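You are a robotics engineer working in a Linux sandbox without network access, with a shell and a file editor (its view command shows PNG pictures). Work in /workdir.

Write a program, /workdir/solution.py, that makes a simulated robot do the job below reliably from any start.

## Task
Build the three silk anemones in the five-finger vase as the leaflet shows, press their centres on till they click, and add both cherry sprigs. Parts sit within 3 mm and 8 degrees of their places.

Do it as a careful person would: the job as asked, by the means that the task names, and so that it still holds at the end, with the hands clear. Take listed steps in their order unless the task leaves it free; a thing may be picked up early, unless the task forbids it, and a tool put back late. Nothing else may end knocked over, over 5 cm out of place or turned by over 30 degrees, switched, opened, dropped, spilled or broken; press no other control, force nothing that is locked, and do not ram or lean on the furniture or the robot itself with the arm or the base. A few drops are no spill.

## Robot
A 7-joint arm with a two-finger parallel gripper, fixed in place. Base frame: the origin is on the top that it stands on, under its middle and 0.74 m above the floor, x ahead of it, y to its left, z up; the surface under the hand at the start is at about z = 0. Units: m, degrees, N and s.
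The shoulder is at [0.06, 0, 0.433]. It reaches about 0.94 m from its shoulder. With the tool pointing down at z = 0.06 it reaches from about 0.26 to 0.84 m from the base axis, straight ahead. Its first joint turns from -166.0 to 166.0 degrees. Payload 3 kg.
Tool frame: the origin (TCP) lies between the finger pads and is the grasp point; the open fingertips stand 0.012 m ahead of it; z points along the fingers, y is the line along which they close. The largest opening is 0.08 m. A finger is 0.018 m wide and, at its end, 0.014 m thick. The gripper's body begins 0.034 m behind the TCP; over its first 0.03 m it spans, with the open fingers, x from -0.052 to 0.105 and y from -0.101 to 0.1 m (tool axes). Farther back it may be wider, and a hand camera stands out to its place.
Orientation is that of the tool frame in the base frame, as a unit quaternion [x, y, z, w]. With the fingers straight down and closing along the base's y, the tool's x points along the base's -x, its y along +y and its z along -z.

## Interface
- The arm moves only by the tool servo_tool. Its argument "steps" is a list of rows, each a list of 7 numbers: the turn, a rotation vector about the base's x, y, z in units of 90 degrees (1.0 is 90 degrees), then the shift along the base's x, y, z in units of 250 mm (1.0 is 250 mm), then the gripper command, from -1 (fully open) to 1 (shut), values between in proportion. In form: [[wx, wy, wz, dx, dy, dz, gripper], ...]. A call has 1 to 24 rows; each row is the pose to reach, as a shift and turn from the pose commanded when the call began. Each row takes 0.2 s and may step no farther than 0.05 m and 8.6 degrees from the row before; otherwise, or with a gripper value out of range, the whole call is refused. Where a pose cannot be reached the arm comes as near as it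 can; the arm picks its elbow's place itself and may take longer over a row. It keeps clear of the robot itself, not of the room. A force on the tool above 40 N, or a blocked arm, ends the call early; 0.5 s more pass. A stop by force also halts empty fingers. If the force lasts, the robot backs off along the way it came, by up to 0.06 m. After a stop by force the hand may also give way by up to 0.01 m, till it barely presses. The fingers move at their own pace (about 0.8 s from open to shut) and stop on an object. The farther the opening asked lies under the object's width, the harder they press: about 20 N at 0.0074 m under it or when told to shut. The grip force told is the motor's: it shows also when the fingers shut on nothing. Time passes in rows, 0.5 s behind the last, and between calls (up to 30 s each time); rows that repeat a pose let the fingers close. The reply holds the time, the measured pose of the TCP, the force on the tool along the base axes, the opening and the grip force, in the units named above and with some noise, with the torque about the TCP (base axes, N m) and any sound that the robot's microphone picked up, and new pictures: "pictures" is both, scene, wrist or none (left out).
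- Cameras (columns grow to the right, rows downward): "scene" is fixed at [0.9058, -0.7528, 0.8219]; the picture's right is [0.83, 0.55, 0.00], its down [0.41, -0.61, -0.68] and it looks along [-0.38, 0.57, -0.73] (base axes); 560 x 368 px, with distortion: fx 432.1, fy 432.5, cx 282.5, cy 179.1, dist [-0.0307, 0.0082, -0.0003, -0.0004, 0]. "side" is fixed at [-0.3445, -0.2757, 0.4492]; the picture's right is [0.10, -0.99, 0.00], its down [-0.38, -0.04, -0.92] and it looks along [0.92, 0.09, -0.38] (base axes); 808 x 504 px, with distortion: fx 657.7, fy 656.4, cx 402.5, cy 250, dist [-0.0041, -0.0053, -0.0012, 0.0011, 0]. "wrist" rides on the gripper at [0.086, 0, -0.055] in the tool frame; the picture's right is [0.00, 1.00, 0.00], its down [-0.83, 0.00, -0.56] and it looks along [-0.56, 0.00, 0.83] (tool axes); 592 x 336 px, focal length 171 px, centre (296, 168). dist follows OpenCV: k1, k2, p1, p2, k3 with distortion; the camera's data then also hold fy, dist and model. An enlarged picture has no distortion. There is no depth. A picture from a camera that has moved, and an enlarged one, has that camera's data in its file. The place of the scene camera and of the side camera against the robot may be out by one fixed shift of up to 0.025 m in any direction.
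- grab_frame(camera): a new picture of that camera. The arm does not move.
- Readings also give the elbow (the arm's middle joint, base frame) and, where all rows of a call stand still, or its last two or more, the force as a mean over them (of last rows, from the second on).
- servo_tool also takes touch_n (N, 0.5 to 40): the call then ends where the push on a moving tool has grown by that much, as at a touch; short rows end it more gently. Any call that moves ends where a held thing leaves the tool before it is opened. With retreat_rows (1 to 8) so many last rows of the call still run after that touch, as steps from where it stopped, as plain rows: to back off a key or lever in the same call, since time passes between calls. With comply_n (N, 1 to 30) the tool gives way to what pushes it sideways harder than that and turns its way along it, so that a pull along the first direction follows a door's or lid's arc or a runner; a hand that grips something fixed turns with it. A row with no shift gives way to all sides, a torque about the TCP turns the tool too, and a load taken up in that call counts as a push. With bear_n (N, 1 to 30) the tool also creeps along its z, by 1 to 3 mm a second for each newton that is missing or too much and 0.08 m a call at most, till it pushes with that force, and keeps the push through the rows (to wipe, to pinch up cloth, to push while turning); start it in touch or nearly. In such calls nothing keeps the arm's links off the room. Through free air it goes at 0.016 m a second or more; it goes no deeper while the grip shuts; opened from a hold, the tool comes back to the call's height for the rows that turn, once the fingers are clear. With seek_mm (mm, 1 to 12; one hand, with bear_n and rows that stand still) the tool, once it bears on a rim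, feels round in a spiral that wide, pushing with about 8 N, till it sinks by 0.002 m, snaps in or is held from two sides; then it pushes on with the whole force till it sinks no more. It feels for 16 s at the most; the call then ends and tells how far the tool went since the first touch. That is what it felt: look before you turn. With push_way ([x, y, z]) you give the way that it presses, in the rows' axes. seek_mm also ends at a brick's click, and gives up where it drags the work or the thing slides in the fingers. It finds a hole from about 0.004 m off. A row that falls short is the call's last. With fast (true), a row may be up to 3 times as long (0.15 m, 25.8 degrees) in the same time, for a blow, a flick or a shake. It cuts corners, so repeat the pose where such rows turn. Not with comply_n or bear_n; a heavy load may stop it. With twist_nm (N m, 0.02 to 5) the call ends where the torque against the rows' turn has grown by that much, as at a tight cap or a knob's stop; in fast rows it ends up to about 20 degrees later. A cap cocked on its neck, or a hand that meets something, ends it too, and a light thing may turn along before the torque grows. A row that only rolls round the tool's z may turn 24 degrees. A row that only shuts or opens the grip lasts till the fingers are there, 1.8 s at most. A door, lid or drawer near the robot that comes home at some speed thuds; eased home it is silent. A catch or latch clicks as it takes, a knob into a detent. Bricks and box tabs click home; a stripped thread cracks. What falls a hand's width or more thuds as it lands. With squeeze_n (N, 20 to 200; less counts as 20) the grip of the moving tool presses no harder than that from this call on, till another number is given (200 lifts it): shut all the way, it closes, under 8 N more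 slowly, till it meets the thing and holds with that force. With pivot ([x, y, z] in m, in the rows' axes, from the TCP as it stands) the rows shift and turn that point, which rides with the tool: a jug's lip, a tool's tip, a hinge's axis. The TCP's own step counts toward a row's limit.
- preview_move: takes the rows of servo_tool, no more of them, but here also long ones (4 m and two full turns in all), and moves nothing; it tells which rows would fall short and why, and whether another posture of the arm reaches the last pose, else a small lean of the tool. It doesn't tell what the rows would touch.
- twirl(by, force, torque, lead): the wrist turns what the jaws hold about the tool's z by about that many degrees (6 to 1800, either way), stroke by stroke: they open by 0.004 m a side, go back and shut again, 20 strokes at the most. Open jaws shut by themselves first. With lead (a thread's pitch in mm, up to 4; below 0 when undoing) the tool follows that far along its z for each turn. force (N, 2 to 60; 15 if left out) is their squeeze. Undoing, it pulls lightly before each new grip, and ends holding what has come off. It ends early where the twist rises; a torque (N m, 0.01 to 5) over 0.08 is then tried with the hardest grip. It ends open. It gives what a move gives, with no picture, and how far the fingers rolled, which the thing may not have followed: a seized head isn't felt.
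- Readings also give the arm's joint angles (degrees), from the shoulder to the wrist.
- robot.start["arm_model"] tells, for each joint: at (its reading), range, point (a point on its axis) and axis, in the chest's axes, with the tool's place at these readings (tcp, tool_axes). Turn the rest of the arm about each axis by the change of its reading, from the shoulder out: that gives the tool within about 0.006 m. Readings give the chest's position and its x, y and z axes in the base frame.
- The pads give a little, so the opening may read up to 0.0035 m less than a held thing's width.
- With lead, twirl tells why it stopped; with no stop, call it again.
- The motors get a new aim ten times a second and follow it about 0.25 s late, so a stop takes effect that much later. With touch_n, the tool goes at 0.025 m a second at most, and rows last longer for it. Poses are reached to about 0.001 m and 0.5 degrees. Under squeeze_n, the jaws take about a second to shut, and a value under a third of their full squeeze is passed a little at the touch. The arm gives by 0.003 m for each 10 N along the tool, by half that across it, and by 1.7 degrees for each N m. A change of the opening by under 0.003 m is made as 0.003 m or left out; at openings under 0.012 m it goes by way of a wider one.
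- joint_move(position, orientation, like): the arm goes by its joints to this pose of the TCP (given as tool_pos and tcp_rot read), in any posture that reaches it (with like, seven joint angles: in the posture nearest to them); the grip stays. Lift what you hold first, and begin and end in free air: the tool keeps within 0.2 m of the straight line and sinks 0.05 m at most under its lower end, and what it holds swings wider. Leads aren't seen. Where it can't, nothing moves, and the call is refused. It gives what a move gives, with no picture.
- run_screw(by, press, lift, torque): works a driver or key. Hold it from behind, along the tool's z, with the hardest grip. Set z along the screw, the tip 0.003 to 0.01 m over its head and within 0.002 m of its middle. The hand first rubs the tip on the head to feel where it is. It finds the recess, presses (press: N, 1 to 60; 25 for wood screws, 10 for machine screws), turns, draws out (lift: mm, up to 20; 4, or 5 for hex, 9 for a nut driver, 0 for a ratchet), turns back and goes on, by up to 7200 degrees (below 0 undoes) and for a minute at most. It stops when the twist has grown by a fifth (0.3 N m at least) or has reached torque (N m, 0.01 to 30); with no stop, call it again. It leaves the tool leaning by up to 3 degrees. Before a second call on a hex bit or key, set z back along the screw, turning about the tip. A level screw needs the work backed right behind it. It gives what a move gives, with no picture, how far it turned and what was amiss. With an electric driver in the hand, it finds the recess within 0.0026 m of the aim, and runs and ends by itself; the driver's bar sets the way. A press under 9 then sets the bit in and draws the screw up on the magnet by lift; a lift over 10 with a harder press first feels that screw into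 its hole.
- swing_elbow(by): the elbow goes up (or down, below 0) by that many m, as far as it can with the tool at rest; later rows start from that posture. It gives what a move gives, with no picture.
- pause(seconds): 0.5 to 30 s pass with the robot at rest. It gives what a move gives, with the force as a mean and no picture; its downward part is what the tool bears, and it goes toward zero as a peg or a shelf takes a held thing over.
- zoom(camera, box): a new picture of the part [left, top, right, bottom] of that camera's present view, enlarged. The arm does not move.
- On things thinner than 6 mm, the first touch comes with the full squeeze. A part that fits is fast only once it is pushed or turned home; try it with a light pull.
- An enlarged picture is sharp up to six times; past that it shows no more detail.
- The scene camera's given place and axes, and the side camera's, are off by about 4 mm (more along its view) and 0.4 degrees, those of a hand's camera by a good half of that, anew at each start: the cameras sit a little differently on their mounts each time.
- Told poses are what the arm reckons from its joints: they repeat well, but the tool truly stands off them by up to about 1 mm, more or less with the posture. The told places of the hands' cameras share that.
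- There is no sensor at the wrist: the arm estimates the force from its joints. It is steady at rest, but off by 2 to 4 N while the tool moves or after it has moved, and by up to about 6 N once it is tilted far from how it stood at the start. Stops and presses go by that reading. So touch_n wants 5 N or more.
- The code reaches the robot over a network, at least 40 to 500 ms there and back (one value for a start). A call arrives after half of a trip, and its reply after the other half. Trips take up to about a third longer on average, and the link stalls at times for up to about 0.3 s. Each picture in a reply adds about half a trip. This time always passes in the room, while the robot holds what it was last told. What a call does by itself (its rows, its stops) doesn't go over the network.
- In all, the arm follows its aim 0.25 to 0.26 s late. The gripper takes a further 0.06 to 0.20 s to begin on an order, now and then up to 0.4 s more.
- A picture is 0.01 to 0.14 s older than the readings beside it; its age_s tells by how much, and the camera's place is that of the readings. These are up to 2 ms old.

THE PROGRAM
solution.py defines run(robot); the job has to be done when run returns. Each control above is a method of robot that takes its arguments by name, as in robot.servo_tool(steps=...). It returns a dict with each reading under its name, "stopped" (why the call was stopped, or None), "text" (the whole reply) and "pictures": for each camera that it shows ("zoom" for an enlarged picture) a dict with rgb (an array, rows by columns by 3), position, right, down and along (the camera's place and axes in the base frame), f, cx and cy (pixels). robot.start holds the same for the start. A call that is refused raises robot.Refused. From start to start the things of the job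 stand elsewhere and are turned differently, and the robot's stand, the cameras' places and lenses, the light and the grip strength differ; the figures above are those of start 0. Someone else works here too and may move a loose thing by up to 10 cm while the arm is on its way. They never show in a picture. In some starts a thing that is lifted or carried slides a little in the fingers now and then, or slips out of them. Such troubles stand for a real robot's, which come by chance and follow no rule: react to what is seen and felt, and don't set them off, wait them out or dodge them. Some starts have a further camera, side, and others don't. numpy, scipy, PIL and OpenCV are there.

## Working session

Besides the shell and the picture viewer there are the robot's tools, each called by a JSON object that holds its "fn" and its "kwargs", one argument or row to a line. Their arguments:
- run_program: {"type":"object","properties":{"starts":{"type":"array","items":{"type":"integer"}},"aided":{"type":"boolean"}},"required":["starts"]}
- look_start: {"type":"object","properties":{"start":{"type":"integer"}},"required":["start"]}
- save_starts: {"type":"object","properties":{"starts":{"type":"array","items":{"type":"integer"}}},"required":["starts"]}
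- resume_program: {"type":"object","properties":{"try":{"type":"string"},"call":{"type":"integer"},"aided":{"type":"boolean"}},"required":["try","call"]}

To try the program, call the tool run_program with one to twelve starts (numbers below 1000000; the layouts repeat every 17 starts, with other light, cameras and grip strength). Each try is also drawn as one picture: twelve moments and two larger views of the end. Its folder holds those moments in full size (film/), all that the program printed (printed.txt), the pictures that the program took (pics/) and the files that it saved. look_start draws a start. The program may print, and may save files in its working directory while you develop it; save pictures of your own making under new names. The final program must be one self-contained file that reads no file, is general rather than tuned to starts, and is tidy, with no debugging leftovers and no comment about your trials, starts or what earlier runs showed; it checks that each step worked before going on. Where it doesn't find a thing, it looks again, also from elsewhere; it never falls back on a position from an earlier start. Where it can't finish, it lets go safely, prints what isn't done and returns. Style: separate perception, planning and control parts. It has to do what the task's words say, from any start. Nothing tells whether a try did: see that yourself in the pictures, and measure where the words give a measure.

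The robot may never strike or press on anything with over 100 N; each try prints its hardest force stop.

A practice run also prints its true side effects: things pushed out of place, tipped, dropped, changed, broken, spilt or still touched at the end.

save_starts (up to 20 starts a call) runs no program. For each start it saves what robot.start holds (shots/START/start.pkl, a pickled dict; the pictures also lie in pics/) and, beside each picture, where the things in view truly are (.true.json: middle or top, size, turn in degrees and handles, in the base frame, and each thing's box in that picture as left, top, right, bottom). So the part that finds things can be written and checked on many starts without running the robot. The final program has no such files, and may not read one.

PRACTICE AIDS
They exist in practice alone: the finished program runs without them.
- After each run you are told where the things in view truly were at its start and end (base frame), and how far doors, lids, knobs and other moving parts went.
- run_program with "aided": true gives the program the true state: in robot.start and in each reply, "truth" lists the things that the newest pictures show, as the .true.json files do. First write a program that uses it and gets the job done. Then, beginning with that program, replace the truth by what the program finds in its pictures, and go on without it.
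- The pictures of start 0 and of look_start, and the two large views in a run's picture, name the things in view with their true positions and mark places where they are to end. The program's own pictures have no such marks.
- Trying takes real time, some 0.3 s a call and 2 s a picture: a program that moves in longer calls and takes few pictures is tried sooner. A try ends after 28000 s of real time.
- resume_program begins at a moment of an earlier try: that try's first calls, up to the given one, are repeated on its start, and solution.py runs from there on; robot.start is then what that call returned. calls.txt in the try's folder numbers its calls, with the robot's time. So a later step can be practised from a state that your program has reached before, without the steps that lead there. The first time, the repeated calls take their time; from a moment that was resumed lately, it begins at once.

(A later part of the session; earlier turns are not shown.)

```bash
cd /workdir; python3 dev/rep.py 73 | cut -c1-900
```

```text
073_start169  
  3 sprig pink: [601] ~ heard: thud, thud | stopped: the held thing left the tool F [-1.9 0.3 0.6]; [602] check_hold Missing the sprig isn't where it should be; [602] find pink sprig [0.34 0.36 0.1 ]; [614] FALLEN sprig (array([336.48, 253.72, 10.52]), array([ 0.74, -0.67, -0.02])); [627] set_down sprig; [636] find pink sprig [0.18 0.39 0.01]; [648] FALLEN sprig (array([184.52, 387.85, 9.57]), array([ 1., -0., -0.])); [687] sees_home false; [688] release Missing the sprig isn't where it should be;
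  low: still_held[115]0.35 at[131]0.22
073_start172  
  : [38] set_down calyx; [55] find green calyx [ 0.66 -0.07 0.01]; [63] FALLEN calyx (array([658.65, -71.51, 5. ]), array([0., 0., 1.]));
  0 small ring red: [379] bring Trouble no way to put the red small ring in place; [379] set_down red small ring; [389] find red small ring [ 0.59 -0.13 0.01]; [397] FALLEN small ring (array([ 586.57, -129.9 , 8. ]), array([0., 0., 1.]));
  low: <genexpr><pin[90]0.42 <genexpr><pin[90]0.40
073_start181  
  0 short stem green: [73] slid 5.0 w 4.6 held [57.16 -0.12 92.53] [-0.53 -0.01 -0.85];
  4 short stem green: [110] slid 6.4 w 4.8 held [57.46 -0.88 91.08] [-0.54 -0. -0.84];
  low: <genexpr><pin[66]0.32
073_start182  
  2 long stem green: [45] slid 12.7 w 4.4 held [ 79.75 0.32 134.72] [-0.5 0. -0.87];
  0 short stem green: [85] slid 6.3 w 4.4 held [85.96 0.28 65.81] [-0.79 -0. -0.61];
  4 short stem green: [131] slid 5.6 w 4.8 held [73.36 -0.4 80.37] [-0.67 -0. -0.74];
  2 small ring white: [468] slid 4.3 w 43.2 held [-10.13 0.63 18.14] [ 0.31 -0.02 -0.95]; [468] bring Trouble no way to put the white small ring in place; [468] set_down white small ring; [483] find white small ring [ 0.54 -0.18 0.01]; [492] FALLEN small ring (array([ 538.08, -179.41, 8. ]), array([0., 0., 1.])); [515] slid 4.7 w 43.9 held [-2.71 -0.25 20.6 ] [ 0.05 0.02 -1. ]; [530] sees_home false; [531] release false; [531] place Trouble the white small ring doesn't go on; [531] set_down white small ring; [547] find white small ring [ 0.54 -0.18 0.01]; [556] FALLEN small ring (array([ 542.75, -180.19, 8. ]), array([0., 0., 1.]));
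  0 centre dark: [616] posture off [-112. 1. 90. 153. 20. 37. -180.] [ 89. -1. -89. -0. 1. 0. -1.];
  1 sprig pink: [714] elbow swung 0.061 0.021 [ 4. 1. -49. 167. 6. 32. -1.] [ 2. 12. -43. 161. 19. 36. -11.];
  3 sprig pink: [753] elbow swung 0.088 0.045 [-28. 13. -28. 168. 15. 32. -12.] [-27. -1. -36. 170. -3. 41. 0.];
  low: still_held[48]0.42 sits_home<sees_home[106]0.07 <genexpr><pin[114]0.08 <genexpr><pin[121]0.41 <genexpr><pin[121]0.41
073_start183  
  : [29] ~ stopped in row 1: the force on the tool passed its limit at 40 N (the readings are from ; [31] pick Missing the centre isn't where it should be; [31] find dark centre [ 0.19 -0.08 0.01]; [45] FALLEN centre (array([193.73, -76.07, 13.1 ]), array([-0. , -0.02, 1. ])); [54] pick Missing the centre isn't where it should be; [54] find dark centre [ 0.19 -0.08 0.01]; [65] FALLEN centre (array([191.22, -76.03, 10.15]), array([0., 0., 1.])); [70] ~ stopped: the force on the tool passed its limit at 40 N (the readings are from after the; [70] reach false; [70] travel Trouble no free way for the arm;
  2 long stem green: [93] measure_entry false; [99] measure_entry false; [99] place VaseMoved the vase isn't where it was; [99] look_again !!; [167] locate_vase false;
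  4 short stem green: [253] sees_home false; [254] release Missing the short stem isn't where it should be;
  2 small ring white: [584] slid 4.3 w 43.1 held [-9.16 0.36 18.06] [ 0.54 -0.07 -0.84]; [584] bring Trouble no way to put the white small ring in place; [584] set_down white small ring; [599] find white small ring [ 0.52 -0.21 0.01]; [607] FALLEN small ring (array([ 521.72, -211.01, 8. ]), array([0., 0., 1.]));
  2 centre dark: [718] shift Lost it is out of the hand's reach; [718] GAVE UP it is out of the hand's reach;
  3 sprig pink: [786] slid 4.2 w 17.2 held [75.6 -0.53 85.58] [-0.66 0. -0.75]; [798] sees_home false; [799] release Missing the sprig isn't where it should be;
  low: at[17]0.40 at[18]0.34 at[19]0.33 mouth<m_entry[27]0.03 mouth<m_entry[29]0.09 sits_home[56]0.28 <genexpr><pin[69]0.20 <genexpr><pin[76]0.20
073_start184  
  : [22] locate_vase false;
  2 calyx green: [235] shift Lost it is out of the hand's reach; [235] GAVE UP it is out of the hand's reach;
  0 centre dark: [397] still_holds false; [398] insert false; [420] elbow swung 0.088 0.041 [-63. 2. 39. 164. 86. 6. -60.] [-64. -14. 38. 171. 70. 17. -43.];
  1 sprig pink: [481] slid 4.3 w 17.6 held [75.85 -0.63 85.08] [-0.66 0. -0.75];
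  3 sprig pink: [505] elbow swung 0.132 0.045 [ 7. 17. -40. 166. 41. 25. -204.] [ 23. -4. -71. 171. -6. 30. -171;
  low: vase<locate_vase[7, 8, 9, 10]0.39 <genexpr><pin[88]0.44 still_held[90]0.28 <genexpr><pin[92]0.41 <genexpr><pin[92]0.41
073_start185  
  0 short stem green: [69] elbow swung 0.087 0.045 [ 16. 18. -34. 164. 26. 37. -196.] [ 20. 4. -45. 167. 8. 44. -182.; [83] slid 5.2 w 4.6 held [57.85 -0. 93.33] [-0.54 -0. -0.84];
  4 short stem green: [120] slid 6.6 w 4.6 held [73.86 0.1 80.06] [-0.68 -0. -0.73];
073_start186  
  2 long stem green: [44] slid 13.0 w 4.2 held [ 27.9 0.89 153.76] [-0.18 -0. -0.98];
  0 short stem green: [66] elbow swung 0.097 0.045 [ 82. 16. -32. 167. 25. 31. -16.] [ 86. 0. -44. 171. 2. 39. 0.];
  0 small ring red: [365] slid 18.7 w 41.9 held [ 0.98 6.68 15.13] [-0.14 -0.33 -0.93]; [365] bring Trouble no way to put the red small ring in place; [365] set_down red small ring; [380] find red small ring [0.35 0.36 0.01]; [388] FALLEN small ring (array([355.19, 362.19, 8. ]), array([0., 0., 1.]));
  low: still_held[116]0.31 still_held[123]0.30
073_start187  
  0 short stem green: [80] slid 4.0 w 4.7 held [ 39.66 -0.77 102.69] [-0.37 0. -0.93];
  2 small ring white: [451] sees_home false; [452] release Missing the white small ring isn't where it should be;
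  low: sits_home<sees_home[96]0.11 <genexpr><pin[116]0.09
073_start188  
  2 calyx green: [194] elbow swung 0.07 0.027 [-13. 82. 3. 44. -16. 54. -93.] [-12. 94. 3. 25. -14. 60. -95.]; [200] ~ out of reach, approached as far as the arm can: row 2 (row 2: the arm is stretched; shor; [201] elbow swung 0.104 0.045 [-12. 96. 2. 22. -13. 61. -96.] [-12. 77. 2. 49. -15. 53. -93.];
  2 large ring white: [309] set_down white large ring; [344] find white large ring [ 0.51 -0.35 0.01]; [356] FALLEN large ring (array([ 510.68, -349.96, 9. ]), array([0., 0., 1.]));
  low: at[69]0.00
073_start189  
  : [35] set_down calyx; [51] find green calyx [ 0.64 -0.07 0.01]; [59] FALLEN calyx (array([647.93, -74.14, 5. ]), array([0., 0., 1.]));
  0 calyx green: [162] pick Missing the calyx isn't where it should be; [162] find green calyx [ 0.65 -0.07 0.01]; [170] FALLEN calyx (array([693.32, -37.77, 5. ]), array([0., 0., 1.]));
  low: at[32]0.26 at[32]0.24 at[32]0.21 at[32]0.23 at[32]0.25 at[32]0.24 at[32]0.27 at[39]0.04 at[40]0.01 at[41]0.01 <genexpr><pin[70]0.44 <genexpr><pin[91]0.44 <genexpr><pin[91]0.43 <genexpr><pin[98]0.42 <genexpr><pin[98]0.42
073_start190  
  0 short stem green: [77] slid 5.5 w 4.8 held [58.16 0.85 91.61] [-0.54 -0. -0.84];
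  4 short stem green: [115] slid 5.4 w 4.8 held [58.12 0.95 92.54] [-0.54 -0. -0.84];
  4 calyx green: [170] pick Missing the calyx isn't where it should be; [170] find green calyx [ 0.21 -0.27 0.01]; [179] FALLEN calyx (array([ 127.74, -251.2 , 5. ]), array([0., 0., 1.]));
  low: at[42]0.05 at[43]0.11 at[44]0.13
```

```bash
cd /workdir; cat dev/src/34_plans.py
```

```text
# ======================================================================================
# Planning: views, grasps and placings
# ======================================================================================

YAWS = np.radians(np.arange(0.0, 360.0, 10.0))
HOVER = 0.045
FINE_DEPTHS = np.linspace(0.0, 0.0013, 4)


@dataclass
class Plan:
    """A pose in free air with its posture, and the pose that the hand goes on to from there."""
    cost: float
    q: np.ndarray
    ready: Pose
    work: Pose
    opening: float


@dataclass
class Grasp:
    """The tool's rotations that take a part, and where it will lie in tool axes: for all of them or for each."""
    held: Spot
    turns: np.ndarray
    opening: float = 0.0     # where it takes more than is usual for the part


def pose_holding(held, target, near):
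    """The tool's pose that puts a spot given in tool axes on the target, turned least from near."""
    axis = near @ held.axis
    R = turn(unit(np.cross(axis, target.axis)) * np.radians(angle_between(axis, target.axis))) @ near
    return Pose(target.foot - R @ held.foot, R)


def up_in_tool(pitch):
    return UP @ tool_rotation(0.0, pitch)


def pitch_of(held):
    """The tool's pitch at which the held part stands upright."""
    return np.degrees(np.arctan2(-held.axis[0], -held.axis[2]))


def pad_stretch(pitch, height):
    """The two ends of the pads' stretch that lies this high over their lowest corner, in tool axes."""
    pad = sheet(np.array([-0.009, 0, -0.009]), [0.018, 0, 0], [0, 0, 0.021], 0.0005)
    above = pad @ up_in_tool(pitch)
    stretch = pad[np.abs(above - above.min() - height) < 0.0004]
    return stretch[[stretch[:, 0].argmin(), stretch[:, 0].argmax()]]


def grasps_of(part):
    """The ways to take a part that stands upright, lies on its side or is upside down."""
    kind, spot = part.kind, part.spot
    if spot.axis[2] > 0.5:
        return [Grasp(Spot(-up_in_tool(pitch) * (kind.hold + 0.012 * np.cos(np.radians(pitch))
                                                 + 0.009 * abs(np.sin(np.radians(pitch)))), up_in_tool(pitch)),
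                      tool_rotation(YAWS, pitch, spot.axis))
                for pitch in (0, -10, 10, -20, 20, -30, -40, -44, -48) + (30, 40, 50, 57, -55, -65) * (kind in RODS)]
    if spot.axis[2] < -0.999:
        ways = [(pitch, tool_rotation(YAWS, pitch)) for pitch in (-45, -35, 0)]
    else:
        yaw = np.arctan2(spot.axis[1], spot.axis[0])
        ways = [(pitch, tool_rotation([yaw + side], pitch))
                for pitch in (-45, -48, -51, -38, -30, -15, 0, 20) for side in (0, np.pi)]
    height = np.clip(spot.at(kind.waist)[2] - 0.001, 0.002, 0.009)
    return [Grasp(Spot(pad_stretch(pitch, height).mean(0) - spot.axis @ turns[0] * kind.waist, spot.axis @ turns[0]),
                  turns) for pitch, turns in ways]


def edge_grasps_of(part):
    """Ways to take a small part with the very edges of the pads."""
    kind, found = part.kind, []
    height = np.clip(part.spot.at(kind.waist)[2] - 0.002, 0.002, 0.005)
    for beyond, pitch in product((-0.002, 0.12 * kind.radius, 0.25 * kind.radius), (0, -20, 20, -35, -48, -54, 27)):
        ends, turns = pad_stretch(pitch, height), tool_rotation(YAWS, pitch)
        axes = part.spot.axis @ turns
        found += [Grasp(Spot(end + unit(end - other) * beyond - axes * kind.waist, axes), turns)
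                  for end, other in (ends, ends[::-1])]
    return found


def skewed_grasps_of(rod, spheres):
    """Ways to take a lying rod anywhere along it; also askew, where the shutting jaws have room to swing it round."""
    kind, spot, found, own = rod.kind, rod.spot, [], rod.spheres()[::3]
    yaws = np.arctan2(spot.axis[1], spot.axis[0]) + np.array([0, np.pi])

    def room(grip, angle):
        points = grip + (own[:, :3] - grip) @ turn(UP * angle).T
        return (cdist(points, spheres[:, :3]) - spheres[:, 3] - own[:, 3:]).min()
    need = min(room(spot.foot, 0.0), 0.004) - 0.001
    for skew, along in product(np.radians([0, 20, -20, 40, -40, 60, -60]),
                               (*np.linspace(kind.waist, 0.01, 5), kind.height - 0.01)):
        grip, radius = spot.at(along), kind.radius_at(along + np.linspace(-0.03, 0.03, 13)).max()
        opening = 2 * (radius / np.cos(skew) + 0.012 * abs(np.tan(skew))) + 0.012
        if opening < 0.08 and all(room(grip, skew * share) > need for share in (0.33, 0.66, 1)):
            for pitch in (0, -20, 20, -35, -48):
                middle = pad_stretch(pitch, np.clip(grip[2] - 0.001, 0.002, 0.009)).mean(0)
                turns = tool_rotation(yaws + skew, pitch)
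                found.append(Grasp(Spot(middle - spot.axis @ turns * along, spot.axis @ turns), turns, opening))
    return found


def makeshift_grasps_of(part, spheres):
    """Ways to take a part that are only good for moving it on the table."""
    if part.kind not in RODS:
        return edge_grasps_of(part)
    return skewed_grasps_of(part, spheres) if part.spot.axis[2] <= 0.5 else []


def once_gripped(kind, held):
    """Where the part lies in tool axes after the jaws have shut on it."""
    if kind not in RODS or abs(held.axis[1]) < 0.2:
        return held
    along, axis = -held.foot[1] / held.axis[1], unit(held.axis * [1, 0, 1])
    return Spot(held.at(along) - axis * along, axis)


def release_pitch(kind, held):
    """The tool's pitch for leaving a part on the table: a rod lying, the rest so that they end upright."""
    pitch = pitch_of(held)
    if kind in RODS:
        return np.clip(pitch - np.copysign(90, pitch), -45, 25)
    return 45 if pitch > 55 else np.clip(pitch, -45, 25)


def lowest_height(up):
    """The tool's height at which the hand is just clear of the table; up is given in tool axes."""
    return 0.002 - (hand_boxes(0.0)[:, CORNERS, np.arange(3)] @ up).min()


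def open_width(kind):
    return min(0.08, max(0.024, kind.widths[1] + 0.012))


def least_depth(kind):
    """How far the part's foot has to be under its entry before it may be let go."""
    return 0.011 if kind in RODS else 0.0025 if kind in (SMALL_RING, CENTRE) else 0.005


def repeats(turns, failed):
    """How many of the failed rotations each of these is like; endless for one that has failed twice."""
    traces = np.einsum("aij,bij->ab", turns, np.reshape(failed, (-1, 3, 3)))
    return np.where((traces > 2.96).sum(1) < 2, (traces > 2.4).sum(1), np.inf)


def crowding(gap, roomy):
    return np.maximum(0, 1 - gap / roomy) ** 2


class Planner:
    """Chooses among the ways to hold the hand: in reach, clear of things, with a free view."""

    def __init__(self, kinematics, mount):
        self.kin, self.mount = kinematics, mount

    def _best(self, space, ready, work, costs, opening, near):
        best = None
        for i in np.argsort(costs):
            if not np.isfinite(costs[i]) or (best and costs[i] >= best.cost - 0.05):
                break
            poses = [Pose(pose.p[i], pose.R[i]) for pose in (ready, work) if pose]
            posture = space.posture(poses, opening, near)
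            if posture and (best is None or costs[i] + posture[0] < best.cost):
                best = Plan(costs[i] + posture[0], posture[1], poses[0], poses[-1], opening)
        return best

    def _sight(self, space, poses, target):
        return space.sight_gap(poses.p + poses.R @ self.mount.p, target)

    def overhead(self, space, under, target, outward, near, opening, load):
        """The camera high over a place, or as near it as the arm reaches well, aimed at the target
        with the picture's long side along outward."""
        rel = (under - self.kin.shoulder) * [1, 1, 0]
        aside = rel - outward * (rel @ outward)
        rel = aside + outward * max(rel @ outward, np.sqrt(max(0.3 ** 2 - aside @ aside, 0)))
        under = self.kin.shoulder * [1, 1, 0] + unit(rel) * min(np.linalg.norm(rel), 0.6)
        yaw = np.arctan2(outward[1], outward[0]) + np.radians([90, -90, 90, -90])
        eyes = under + np.outer([0.47, 0.47, 0.52, 0.52], UP)
        sight = target - eyes
        R = tool_rotation(yaw, np.degrees(np.arctan2(np.sum(sight * heading(yaw), 1), -sight[:, 2])) - 20)
        poses = Pose(eyes - R @ self.mount.p, R)
        costs = np.where(space.hand_gap(poses, opening, load) > 0.02, 0.0, np.inf)
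        return self._best(space, poses, None, costs, opening, near)

    def view(self, space, target, distance, yaws, slants, near, opening, load, costs):
        """A pose that shows the target from one of these yaws, each at its cost, and slants (degrees from upright)."""
        aheads = (35, 25, 45)     # of the line of sight, against the tool's axis
        yaw, slant, ahead = (a.ravel() for a in np.meshgrid(yaws, slants, aheads, indexing="ij"))
        R = tool_rotation(yaw, slant - ahead)
        eyes = target + distance * (UP * np.cos(np.radians(slant))[:, None]
                                    - heading(yaw) * np.sin(np.radians(slant))[:, None])
        poses = Pose(eyes - R @ self.mount.p, R)
        sight = np.array([space.sight_gap(eye[None], eye + 0.8 * (target - eye))[0] for eye in eyes])
        costs = (np.repeat(costs, len(slants) * len(aheads)) + 2 * crowding(sight, 0.02)
                 + 0.01 * (np.abs(slant - slants[0]) + np.abs(ahead - aheads[0])))
        free = (space.hand_gap(poses, opening, load) > 0.02) & (sight > 0)
        return self._best(space, poses, None, np.where(free, costs, np.inf), opening, near)

    def grasp(self, space, part, grasp, near, failed=()):
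        """The hand over the part and round it; the space holds everything but the part."""
        kind, spot, R = part.kind, part.spot, grasp.turns
        work = Pose(spot.foot - apply(R, grasp.held.foot), R)
        back = np.broadcast_to(spot.axis, work.p.shape) if part.sunk else unit(UP - R[:, :, 2])
        ready, opening = work.shifted(back * HOVER), max(open_width(kind), grasp.opening)
        gaps = np.min([space.hand_gap(work.shifted(back * HOVER * share), opening, low_pads=True)
                       for share in (0, 0.5, 1)], 0)
        seen = spot.at(0.05 if kind is SPRIG else kind.height - 0.006) + UP * 0.004
        costs = 3 * crowding(gaps, 0.02) + 2 * repeats(R, failed) + sum(
            2 * crowding(self._sight(space, poses, seen), 0.012) for poses in (ready, work))
        return self._best(space, ready, work, np.where(gaps > 0.003, costs, np.inf), opening, near)

    def _waiting(self, kind, held):
        """Where the entry lies in tool axes while the part waits, so that the camera looks down on it
        past the part."""
        eye = self.mount.p - held.foot
        height = eye @ held.axis
        out = np.linalg.norm(eye - height * held.axis)
        wait = max(0.018 if kind in RODS else 0.025, 0.75 * out - height)
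        aside = 0.0
        for above, radius in ((0, 0.008),) if kind in RODS else kind.outline:
            share = (above + wait) / (height + wait)
            if share < 0.8:
                aside = max(aside, (radius + 0.007 - out * share) / (1 - share))
        return held.foot - held.axis * wait + unit(eye - height * held.axis) * aside, wait

    def placing(self, space, kind, held, entry, depths, near, failed, squeeze):
        """The held part near an entry (a pin's tip or a tube's mouth), and as deep as it may go.

        Depths are those of its foot under the entry: the least at which it may be let go, and where
        it sits home. The opened fingers may come closer to things than they should by squeeze.
        """
        R = frame_about(entry.axis) @ turn(YAWS[:, None] * UP) @ frame_about(held.axis).T
        level, (waiting, wait) = Pose(entry.foot - R @ held.foot, R), self._waiting(kind, held)
        ready, width, load = Pose(entry.foot - R @ waiting, R), open_width(kind), Load(kind, held)

        def gaps_at(deep, opening):
            return space.hand_gap(level.shifted(-entry.axis * deep), opening)
        gaps = np.min([space.hand_gap(poses, width, load) for poses in (ready, level.shifted(entry.axis * wait))]
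                      + [gaps_at(deep, width) + squeeze for deep in (-wait / 2, depths[0])], 0)
        depth, goes = np.full(len(YAWS), -1.0), gaps > 0.001
        for deep, opening, room in ([(deep, np.mean(kind.widths), 0.001) for deep in depths[0] + FINE_DEPTHS]
                                    + [(deep, width, 0.005) for deep in np.linspace(*depths, 5)[1:]]):
            goes &= gaps_at(deep, opening) > room
            depth[goes] = deep
        sight = np.minimum(*(self._sight(space, ready, target)
                             for target in (entry.at(0.004), ready.p + R @ held.foot)))
        costs = (3 * crowding(gaps, 0.015) + (depths[1] - depth) * 20 + 3 * crowding(sight, 0.008) + 8 * (sight < 0.002)
                 + crowding(self._sight(space, level, entry.at(0.004)), 0.008) + 3 * repeats(R, failed))
        work = level.shifted(-entry.axis * depth[:, None])
        return self._best(space, ready, work, np.where(depth > 0, costs, np.inf), width, near)

    def pressing(self, space, top, near):
        """The shut fingertips over a top, and on it."""
        for pitch in (0, -10, 10, -20, -30):
            R = tool_rotation(YAWS, pitch, top.axis)
            work = Pose(top.at(-0.009) + R[:, :, 2] * -0.021, R)
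            ready = work.shifted(top.axis * 0.04)
            gaps = np.minimum(space.hand_gap(ready, 0.0), space.hand_gap(work, 0.0))
            costs = 3 * crowding(gaps, 0.015) + 3 * crowding(self._sight(space, ready, top.at(0.004)), 0.008)
            plan = self._best(space, ready, work, np.where(gaps > 0.002, costs, np.inf), 0.0, near)
            if plan:
                return plan
        return None

    def _regrasp_cost(self, space, kind, spot, near):
        """How hard it will be to take a part, once it has toppled from this spot, from the side of its top."""
        part = Part(kind, "", resting(kind, spot.at(kind.height / 2), unit(spot.axis * [1, 1, 0])))
        plan = self.grasp(space, part, min(grasps_of(part), key=lambda grasp: abs(pitch_of(grasp.held) - 42)), near)
        return min(plan.cost, 12) if plan else 12

    def setting_down(self, space, table, kind, held, near):
        """The held part over a free place well inside the table, and as low there as the hand goes."""
        pitch, here = release_pitch(kind, held), self.kin.forward(near).p
        up, load = up_in_tool(pitch), Load(kind, held)
        height = max(0.001 - (load.points @ up).min(), lowest_height(up))
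        topples = kind in RODS or held.axis @ up < 0.5
        places = table.grid(0.06 if topples else 0.03).points().reshape(-1, 3)
        reach = np.linalg.norm((places - self.kin.shoulder)[:, :2], axis=1)
        free = (cdist(places, space.spheres[:, :3]) - space.spheres[:, 3]).min(1)
        order = np.argsort(4 * crowding(free, 0.13) + 6 * crowding(table.room(places), 0.22)
                           + ((reach - 0.52) / 0.2) ** 2 + np.linalg.norm(places - here, axis=1))
        R, plans = tool_rotation(YAWS[::1 + topples], pitch), []
        for place in places[order[:12]]:
            work = Pose(np.tile(place + UP * height, (len(R), 1)), R)
            gaps = space.hand_gap(work.shifted(UP * 0.015), open_width(kind), load)
            costs = np.where(gaps > 0.012, crowding(gaps, 0.02), np.inf)
            for i in np.flatnonzero(np.isfinite(costs) & topples):
                costs[i] += 2 * self._regrasp_cost(space, kind, held.in_base(Pose(work.p[i], R[i])), near)
            plan = self._best(space, work.shifted(UP * HOVER), work, costs, open_width(kind), near)
            if plan and (not topples or plan.cost < 5):
                return plan
            plans += [plan] if plan else []
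        return min(plans, key=lambda plan: plan.cost, default=None)
```

```bash
cd /workdir; awk -v a=20 -v b=75 -F'[][]' '$2>=a && $2<=b' runs/073_start183/log.txt | cut -c1-420; sed -n 24,34p runs/073_start183/calls.txt
```

```text
[21]   fit fit_vase<locate_vase [7, 8, 9, 10] sup 0.86 vis 4.38 [-0.69 -1.89  0.  ] [ 0.    0.   -0.53] [0.84 0.86 0.87 0.87] [ 0.7   0.97 -1.92] [-0.12 -0.11 -0.08]
[23] survey -> red large ring [ 669. -126.]; centre [194. -75.]; centre [ 276. -315.]; calyx [ 362. -372.]; red small ring [ 502. -378.]; white small ring [ 865. -169.]; blue large ring [ 556. -274.]; white large ring [ 665. -352.]; calyx [ 175. -362.]; blue small ring [ 771. -321.]; centre [  73. -345.]; calyx [ 112. -423.]; long stem [ 170. -250.]; short stem [  42. -281.]; short stem [  84. -270.]; sprig [ 127. -2
[23] pick centre [193.56 -74.83   0.  ] pitch 20 cost 6.23 q [-23.  39.  18. 154. 122. -16.  52.]
[28]   fit fit_part<fit_at [12] sup 0.77 vis 1.11 [-1.87 -0.88  0.02] [0. 0. 0.]
[29]    ~ stopped in row 1: the force on the tool passed its limit at 40 N (the readings are from after the stop); the commanded pose is now the measured one F [ 1.5 -0.3  1.6]
[30]    ~ stopped in row 1: TOUCH F [ 1.2  0.1 -1. ]
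[31] !! pick Missing the centre isn't where it should be
[31] find !! dark centre [ 0.19 -0.08  0.01]
[39] examine [188.26 -74.59   0.  ]
[45]   fit fit_part<fit_fallen [15, 16] sup 0.41 vis 1.23 [ 2.9  -0.82  3.13] [ 1.13 -0.09  1.23] [0.5  0.32]
[45]   fit fit_part<fit_fallen [15] sup 0.57 vis 1.23 [-0.46  0.46 -1.21] [-0.18 -0.22  0.05]
[45]   fit fit_part<fit_fallen [16] sup 0.57 vis 1.21 [-1.07  0.04 -0.77] [-0.73  0.33 -0.04]
[45]   fit fit_part<fit_fallen [15, 16] sup 0.32 vis 1.01 [ 2.05 -0.77 -3.12] [-0.44  1.53 -1.71] [0.2  0.44]
[45]   fit fit_part<fit_fallen [15] sup 0.43 vis 1.01 [ 0.44  0.14 -0.24] [ 1.05 -0.38  0.05]
[45]   fit fit_part<fit_fallen [16] sup 0.48 vis 0.99 [0.06 0.11 0.16] [ 0.64 -0.35 -0.01]
[45]   fit fit_part<fit_fallen [15, 16] sup 0.16 vis 1.10 [ 8.3  -1.21  6.32] [-0.89 -9.32 -3.49] [0.14 0.18]
[45]   fit fit_part<fit_fallen [15] sup 0.20 vis 1.11 [-0.13  0.16  0.07] [ 0.1   0.76 -0.31]
[45]   fit fit_part<fit_fallen [16] sup 0.27 vis 1.14 [-0.   -0.07 -0.2 ] [-0.09 -1.04  0.22]
[45]   fit fit_part<fit_fallen [15, 16] sup 0.18 vis 1.09 [4.36 1.12 1.83] [0.86 4.01 1.01] [0.16 0.2 ]
[45]   fit fit_part<fit_fallen [15] sup 0.16 vis 1.10 [ 0.02  0.08 -0.08] [ 0.07 -0.16  0.45]
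[45]   fit fit_part<fit_fallen [16] sup 0.22 vis 1.11 [-0.09 -0.02 -0.09] [-0.1   0.06 -0.63]
[45]   fit fit_part<fit_fallen [15, 16] sup 0.14 vis 1.07 [-1.79  2.2  -3.01] [0.94 0.5  1.68] [0.08 0.19]
[45]   fit fit_part<fit_fallen [15] sup 0.17 vis 1.08 [-1.44  0.17  0.57] [-0.06  0.49 -0.34]
[45]   fit fit_part<fit_fallen [16] sup 0.23 vis 1.08 [0.09 0.04 0.06] [ 0.36 -0.3  -0.  ]
[45]   fit fit_part<fit_fallen [15, 16] sup 0.17 vis 1.06 [-1.81  2.1  -2.12] [-1.02 -1.78  1.39] [0.2  0.13]
[45]   fit fit_part<fit_fallen [15] sup 0.18 vis 1.05 [ 0.16 -0.04  0.03] [ 0.11 -0.1   0.22]
[45]   fit fit_part<fit_fallen [16] sup 0.24 vis 1.08 [-0.26  0.03 -0.07] [-0.21  0.11 -0.1 ]
[45]   fit fit_part<fit_fallen [15, 16] sup 0.16 vis 1.05 [-2.15  1.44 -0.2 ] [ 0.   -3.24 -1.49] [0.12 0.2 ]
[45]   fit fit_part<fit_fallen [15] sup 0.20 vis 1.05 [ 1.33  0.07 -0.65] [ 0.32 -0.36  0.42]
[45]   fit fit_part<fit_fallen [16] sup 0.19 vis 1.05 [-0.61 -0.12  0.45] [0.25 0.   0.89]
[45]   fit fit_part<fit_fallen [15, 16] sup 0.15 vis 1.06 [ 0.06  1.15 -0.56] [-0.66  2.29  1.88] [0.17 0.14]
[45]   fit fit_part<fit_fallen [15] sup 0.20 vis 1.07 [-0.07  0.08 -0.11] [0.34 0.03 0.27]
[45]   fit fit_part<fit_fallen [16] sup 0.17 vis 1.05 [-0.43 -0.25  0.17] [ 0.4   0.1  -1.37]
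[45]   fit fit_part<fit_fallen [15, 16] sup 0.13 vis 1.05 [-0.14  1.73  1.94] [1.89 0.02 0.92] [0.15 0.1 ]
[45]   fit fit_part<fit_fallen [15] sup 0.28 vis 1.05 [ 0.24 -0.03 -0.29] [0.27 0.48 1.3 ]
[45]   fit fit_part<fit_fallen [16] sup 0.19 vis 1.05 [-1.67 -0.3   1.11] [-0.4  -0.1   0.02]
[45]   fit fit_part<fit_fallen [15, 16] sup 0.20 vis 1.07 [ 3.13 -1.15  5.  ] [-5.51  2.93  0.38] [0.21 0.19]
[45]   fit fit_part<fit_fallen [15] sup 0.26 vis 1.07 [ 0.26 -0.1  -0.2 ] [0.28 0.35 0.24]
[45]   fit fit_part<fit_fallen [16] sup 0.21 vis 1.05 [-0.11  0.06 -0.06] [ 0.08  0.2  -0.34]
[45]   fit fit_part<fit_fallen [15, 16] sup 0.19 vis 1.06 [ 3.14 -1.1   4.65] [3.62 1.1  0.87] [0.15 0.24]
[45]   fit fit_part<fit_fallen [15] sup 0.22 vis 1.04 [ 0.4   0.94 -0.43] [-0.19  0.76 -0.33]
[45]   fit fit_part<fit_fallen [16] sup 0.23 vis 1.05 [-0.06  0.05 -0.02] [0.29 0.15 1.05]
[45]   fit fit_part<fit_fallen [15, 16] sup 0.20 vis 1.05 [ 3.13 -0.74  4.57] [-4.19  3.46 -0.45] [0.12 0.28]
[45]   fit fit_part<fit_fallen [15] sup 0.22 vis 1.05 [ 0.13 -0.01 -0.28] [ 0.06  0.07 -0.38]
[45]   fit fit_part<fit_fallen [16] sup 0.33 vis 1.04 [-0.12  0.05 -0.  ] [0.01 0.21 0.63]
[45]   fit fit_part<fit_fallen [15, 16] sup 0.15 vis 1.05 [-1.11 -0.53  0.69] [-3.02 -2.11  3.08] [0.15 0.16]
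[45]   fit fit_part<fit_fallen [15] sup 0.15 vis 1.05 [-1.33  0.41  0.78] [ 0.01  0.15 -0.06]
[45]   fit fit_part<fit_fallen [16] sup 0.24 vis 1.05 [-0.2  -0.13 -0.33] [ 0.09 -0.06 -0.54]
[45]   fit fit_part<fit_fallen [15, 16] sup 0.15 vis 1.05 [-0.04 -0.47  0.68] [-0.56 -1.67 -0.46] [0.14 0.15]
[45]   fit fit_part<fit_fallen [15] sup 0.17 vis 1.05 [-0.16  0.18  0.23] [ 0.26 -0.28 -0.51]
[45]   fit fit_part<fit_fallen [16] sup 0.29 vis 1.05 [-0.44  0.9   0.14] [-0.09 -0.1  -0.05]
[45]   fit fit_part<fit_fallen [15, 16] sup 0.15 vis 1.06 [-2.41  0.15  0.1 ] [-4.12 -1.09 -0.24] [0.17 0.13]
[45]   fit fit_part<fit_fallen [15] sup 0.18 vis 1.10 [-0.41  0.8   0.58] [ 0.69 -0.08 -0.51]
[45]   fit fit_part<fit_fallen [16] sup 0.36 vis 1.05 [-0.07 -0.02 -0.12] [-0.07  0.02 -0.16]
[45]   fit fit_part<fit_fallen [15, 16] sup 0.17 vis 1.07 [-2.57  0.43 -3.67] [ 2.04 -0.56  1.57] [0.18 0.15]
[45]   fit fit_part<fit_fallen [15] sup 0.23 vis 1.07 [ 0.04  0.02 -0.12] [-0.02  0.01 -0.06]
[45]   fit fit_part<fit_fallen [16] sup 0.22 vis 1.05 [-1.17  0.97  1.04] [ 0.24  0.4  -0.85]
[45]   fit fit_part<fit_fallen [15, 16] sup 0.13 vis 1.07 [-3.   -0.51 -3.12] [-4.62 -1.68  1.28] [0.1  0.16]
[45]   fit fit_part<fit_fallen [15] sup 0.20 vis 1.08 [ 1.3  -0.04 -0.79] [-0.17 -0.38 -0.58]
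[45]   fit fit_part<fit_fallen [16] sup 0.26 vis 1.04 [-1.    1.07  0.65] [-0.22  0.28  0.71]
[45]   fit fit_part<fit_fallen [15, 16] sup 0.14 vis 1.10 [ 2.89 -3.13  0.79] [ 0.68 -0.72  1.81] [0.15 0.14]
[45]   fit fit_part<fit_fallen [15] sup 0.24 vis 1.11 [ 0.88  0.59 -0.09] [-0.14 -0.19 -0.69]
[45]   fit fit_part<fit_fallen [16] sup 0.22 vis 1.07 [-0.02 -0.01  0.06] [0.14 0.1  0.15]
[45]   fit fit_part<fit_fallen [15, 16] sup 0.23 vis 1.09 [ 2.88 -1.7  -0.81] [-0.24  3.72 -0.67] [0.22 0.25]
[45]   fit fit_part<fit_fallen [15] sup 0.29 vis 1.11 [-0.17  1.27  0.19] [-0.17 -0.29  0.45]
[45]   fit fit_part<fit_fallen [16] sup 0.22 vis 1.07 [0.08 0.02 0.13] [ 0.01 -0.    0.08]
[45]   fit fit_part<fit_fallen [15, 16] sup 0.12 vis 1.09 [ 4.5  -0.28  1.44] [ 0.67 -1.17 -4.65] [0.12 0.13]
[45]   fit fit_part<fit_fallen [15] sup 0.26 vis 1.08 [ 0.79 -0.4  -0.67] [ 0.32  0.64 -0.63]
[45]   fit fit_part<fit_fallen [16] sup 0.19 vis 1.08 [-0.6  -0.14  0.23] [-0.21 -0.43 -1.57]
[45] FALLEN centre (array([193.73, -76.07,  13.1 ]), array([-0.  , -0.02,  1.  ]))
[45] find -> True
[45] pick centre [193.75 -75.84   2.96] pitch 20 cost 7.65 q [-27.  39.  19. 154. 123. -17.  48.]
[48]   fit fit_part<fit_at [17] sup 0.40 vis 1.11 [ 0.7  -0.02 -0.07] [0. 0. 0.]
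[52]   fit fit_part<fit_at [18] sup 0.34 vis 1.01 [-2.99 -0.17 -0.01] [0. 0. 0.]
[54]   fit fit_part<fit_at [19] sup 0.33 vis 1.01 [-3.01  0.27 -0.02] [0. 0. 0.]
[54] !! pick Missing the centre isn't where it should be
[54] find !! dark centre [ 0.19 -0.08  0.01]
[60] examine [190.4  -72.42   0.  ]
[65]   fit fit_part<fit_fallen [22, 23] sup 0.42 vis 1.19 [ 0.65 -0.56  0.58] [-0.57 -0.36  0.03] [0.22 0.62]
[65]   fit fit_part<fit_fallen [22] sup 0.68 vis 1.20 [-0.   -0.15 -0.49] [1.3  1.23 0.06]
[65]   fit fit_part<fit_fallen [23] sup 0.71 vis 1.20 [-0.3  0.3 -0.3] [1.04 1.22 0.04]
[65]   fit fit_part<fit_fallen [22, 23] sup 0.28 vis 1.02 [ 1.   -0.38 -4.94] [ 2.25 -0.97 -0.26] [0.3  0.27]
[65]   fit fit_part<fit_fallen [22] sup 0.43 vis 1.01 [ 0.16 -0.4  -0.15] [-1.1   0.22 -0.03]
[65]   fit fit_part<fit_fallen [23] sup 0.39 vis 1.01 [-0.02 -0.1   0.2 ] [-0.95  0.29 -0.03]
[65]   fit fit_part<fit_fallen [22, 23] sup 0.19 vis 1.12 [ 2.73 -0.14 -1.59] [ 0.59 -3.75  0.02] [0.25 0.12]
[65]   fit fit_part<fit_fallen [22] sup 0.29 vis 1.11 [-0.11  0.   -0.26] [ 0.13  0.04 -0.43]
[65]   fit fit_part<fit_fallen [23] sup 0.19 vis 1.08 [-0.11  0.22  0.  ] [-0.15 -0.25  1.16]
[65]   fit fit_part<fit_fallen [22, 23] sup 0.16 vis 1.07 [ 0.32  1.89 -3.94] [0.73 0.66 0.46] [0.18 0.13]
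[65]   fit fit_part<fit_fallen [22] sup 0.16 vis 1.10 [-0.04 -0.03 -0.03] [ 0.32 -0.9   0.3 ]
[65]   fit fit_part<fit_fallen [23] sup 0.12 vis 1.07 [-0.07  0.07 -0.05] [-0.01  0.12 -0.34]
[65]   fit fit_part<fit_fallen [22, 23] sup 0.14 vis 1.06 [-2.58  3.6  -3.84] [-2.9   2.42  5.88] [0.12 0.17]
[65]   fit fit_part<fit_fallen [22] sup 0.24 vis 1.10 [ 0.03 -0.    0.03] [ 0.02 -0.09  0.6 ]
[65]   fit fit_part<fit_fallen [23] sup 0.14 vis 1.04 [-0.32  0.78  0.29] [-0.05  0.41  1.05]
[65]   fit fit_part<fit_fallen [22, 23] sup 0.14 vis 1.06 [-1.    1.47 -1.18] [-3.29 -1.52  4.19] [0.1  0.18]
[65]   fit fit_part<fit_fallen [22] sup 0.16 vis 1.05 [-0.05 -0.03 -0.12] [ 0.05 -0.05  0.34]
[65]   fit fit_part<fit_fallen [23] sup 0.20 vis 1.05 [-0.01  0.04  0.01] [ 0.17 -0.11 -0.04]
[65]   fit fit_part<fit_fallen [22, 23] sup 0.15 vis 1.06 [0.32 0.24 0.96] [ 2.65 -0.32 -2.32] [0.1 0.2]
[65]   fit fit_part<fit_fallen [22] sup 0.13 vis 1.05 [ 0.14 -0.13 -0.43] [ 0.15 -0.23  1.03]
[65]   fit fit_part<fit_fallen [23] sup 0.24 vis 1.07 [-0.18  0.04 -0.11] [ 0.36 -0.26  1.06]
[65]   fit fit_part<fit_fallen [22, 23] sup 0.15 vis 1.05 [ 0.55 -0.63  3.49] [4.56 4.9  1.  ] [0.11 0.19]
[65]   fit fit_part<fit_fallen [22] sup 0.17 vis 1.05 [ 0.02  0.   -0.36] [-0.5  -0.05 -0.08]
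[65]   fit fit_part<fit_fallen [23] sup 0.32 vis 1.05 [-0.05 -0.04  0.15] [ 0.03  0.09 -0.5 ]
[65]   fit fit_part<fit_fallen [22, 23] sup 0.24 vis 1.05 [ 0.61 -0.58  2.  ] [ 6.9   4.23 -0.48] [0.19 0.29]
[65]   fit fit_part<fit_fallen [22] sup 0.22 vis 1.05 [-0.31 -0.08 -0.52] [ 0.73  0.29 -0.41]
[65]   fit fit_part<fit_fallen [23] sup 0.28 vis 1.05 [-0.35  0.3  -0.45] [0.9  0.59 0.05]
[65]   fit fit_part<fit_fallen [22, 23] sup 0.19 vis 1.06 [ 0.73 -0.65  2.03] [-0.7   7.43 -1.64] [0.13 0.25]
[65]   fit fit_part<fit_fallen [22] sup 0.27 vis 1.04 [-0.34 -0.71 -0.46] [0.66 0.3  0.93]
[65]   fit fit_part<fit_fallen [23] sup 0.30 vis 1.05 [-0.2   0.34 -0.43] [ 0.54  0.62 -0.17]
[65]   fit fit_part<fit_fallen [22, 23] sup 0.20 vis 1.06 [ 0.99 -0.7   2.41] [ 0.43 -5.59  2.45] [0.18 0.21]
[65]   fit fit_part<fit_fallen [22] sup 0.33 vis 1.04 [-0.69  0.52  0.03] [-0.52 -0.86  1.09]
[65]   fit fit_part<fit_fallen [23] sup 0.15 vis 1.05 [0.54 1.18 0.53] [-0.5  -0.35  0.91]
[65]   fit fit_part<fit_fallen [22, 23] sup 0.18 vis 1.06 [ 1.28 -1.05  3.62] [ 1.51 -5.35  0.31] [0.17 0.19]
[65]   fit fit_part<fit_fallen [22] sup 0.30 vis 1.05 [-0.14 -0.11 -0.31] [ 0.3  -0.16 -0.93]
[65]   fit fit_part<fit_fallen [23] sup 0.17 vis 1.07 [0.41 0.96 0.35] [-0.15 -0.22  0.01]
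[65]   fit fit_part<fit_fallen [22, 23] sup 0.21 vis 1.04 [-2.47  0.42 -2.44] [ 3.69 -3.02 -4.95] [0.24 0.18]
[65]   fit fit_part<fit_fallen [22] sup 0.28 vis 1.05 [-0.22  0.16 -0.31] [0.07 0.28 0.04]
[65]   fit fit_part<fit_fallen [23] sup 0.18 vis 1.05 [ 0.15 -0.48 -0.66] [-0.14  0.36 -0.85]
[65]   fit fit_part<fit_fallen [22, 23] sup 0.18 vis 1.06 [-1.72  0.72 -1.54] [-2.67 -6.74 -2.14] [0.17 0.18]
[65]   fit fit_part<fit_fallen [22] sup 0.22 vis 1.05 [-0.06  0.07 -0.  ] [ 0.18 -0.46 -0.09]
[65]   fit fit_part<fit_fallen [23] sup 0.19 vis 1.05 [ 0.13 -0.17 -0.09] [-0.28  0.33 -0.04]
[65]   fit fit_part<fit_fallen [22, 23] sup 0.18 vis 1.07 [-2.   -0.74 -3.09] [-3.9   2.73 -1.62] [0.18 0.18]
[65]   fit fit_part<fit_fallen [22] sup 0.18 vis 1.05 [0.02 0.   0.1 ] [-0.57  0.32 -0.8 ]
[65]   fit fit_part<fit_fallen [23] sup 0.16 vis 1.07 [ 0.4  -0.36 -0.27] [-0.71  0.23 -0.41]
[65]   fit fit_part<fit_fallen [22, 23] sup 0.17 vis 1.07 [-2.61 -0.39 -2.9 ] [ 1.25 -0.92 -2.44] [0.17 0.17]
[65]   fit fit_part<fit_fallen [22] sup 0.21 vis 1.07 [-0.26  0.08 -0.15] [ 0.3   0.02 -0.35]
[65]   fit fit_part<fit_fallen [23] sup 0.17 vis 1.10 [ 0.02 -0.05 -0.01] [-0.32  0.02  0.94]
[65]   fit fit_part<fit_fallen [22, 23] sup 0.15 vis 1.10 [ 0.57 -3.36 -0.34] [-2.14  1.24 -1.43] [0.13 0.18]
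[65]   fit fit_part<fit_fallen [22] sup 0.16 vis 1.08 [ 0.02 -0.08 -0.08] [-0.12  0.01 -0.27]
[65]   fit fit_part<fit_fallen [23] sup 0.21 vis 1.10 [-0.37 -0.    0.18] [-0.57 -0.    0.6 ]
[65]   fit fit_part<fit_fallen [22, 23] sup 0.17 vis 1.10 [ 1.68 -2.35 -1.02] [-2.63  1.17 -0.18] [0.13 0.22]
[65]   fit fit_part<fit_fallen [22] sup 0.18 vis 1.10 [ 0.32 -0.55 -0.23] [0.04 0.11 0.11]
[65]   fit fit_part<fit_fallen [23] sup 0.30 vis 1.10 [-0.19  0.78  0.64] [-0.3  -0.17 -0.36]
[65]   fit fit_part<fit_fallen [22, 23] sup 0.20 vis 1.10 [ 3.38 -2.83  0.29] [-1.42  2.81 -4.22] [0.21 0.18]
[65]   fit fit_part<fit_fallen [22] sup 0.25 vis 1.10 [-0.27 -0.21 -0.13] [-0.03 -0.02  1.2 ]
[65]   fit fit_part<fit_fallen [23] sup 0.32 vis 1.10 [-0.28  0.21  0.23] [-0.53 -0.58 -1.47]
[65]   fit fit_part<fit_fallen [22, 23] sup 0.20 vis 1.08 [ 3.85 -1.38  1.87] [2.84 6.02 0.3 ] [0.17 0.22]
[65]   fit fit_part<fit_fallen [22] sup 0.27 vis 1.08 [-0.03  0.11 -0.15] [-0.21 -0.11 -0.4 ]
[65]   fit fit_part<fit_fallen [23] sup 0.16 vis 1.07 [ 0.06 -0.05 -0.02] [ 0.1  -0.15  0.5 ]
[65] FALLEN centre (array([191.22, -76.03,  10.15]), array([0., 0., 1.]))
[65] find -> True
[65] pick centre [191.22 -76.03   0.  ] pitch -40 cost 1.26 q [  7.  29. -17. 165. -12.  25.  -8.]
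[70]    ~ stopped: the force on the tool passed its limit at 40 N (the readings are from after the stop); the commanded pose is now the measured one F [ 0.2 -1.  -1.5]
[70] !! reach false
[70] !! travel Trouble no free way for the arm
[70] do_step 2 long stem green cpu 38
[70] pick long stem [ 169.93 -249.94    6.  ] pitch -20 cost 0.14 q [-69.  -5.   4. 166.  -7.  39.  -8.]
[74]   fit fit_part<fit_at [24] sup 0.87 vis 1.33 [-0.21 -2.13 -0.05] [-0.44 -0.15  0.  ]
24 37.9 s servo_tool
25 41.8 s joint_move
26 45.4 s joint_move
27 46.9 s joint_move
28 47.1 s zoom
29 48.4 s servo_tool
30 49.5 s servo_tool
31 51.5 s servo_tool
32 54.4 s joint_move
33 54.6 s zoom
34 58.1 s joint_move
```

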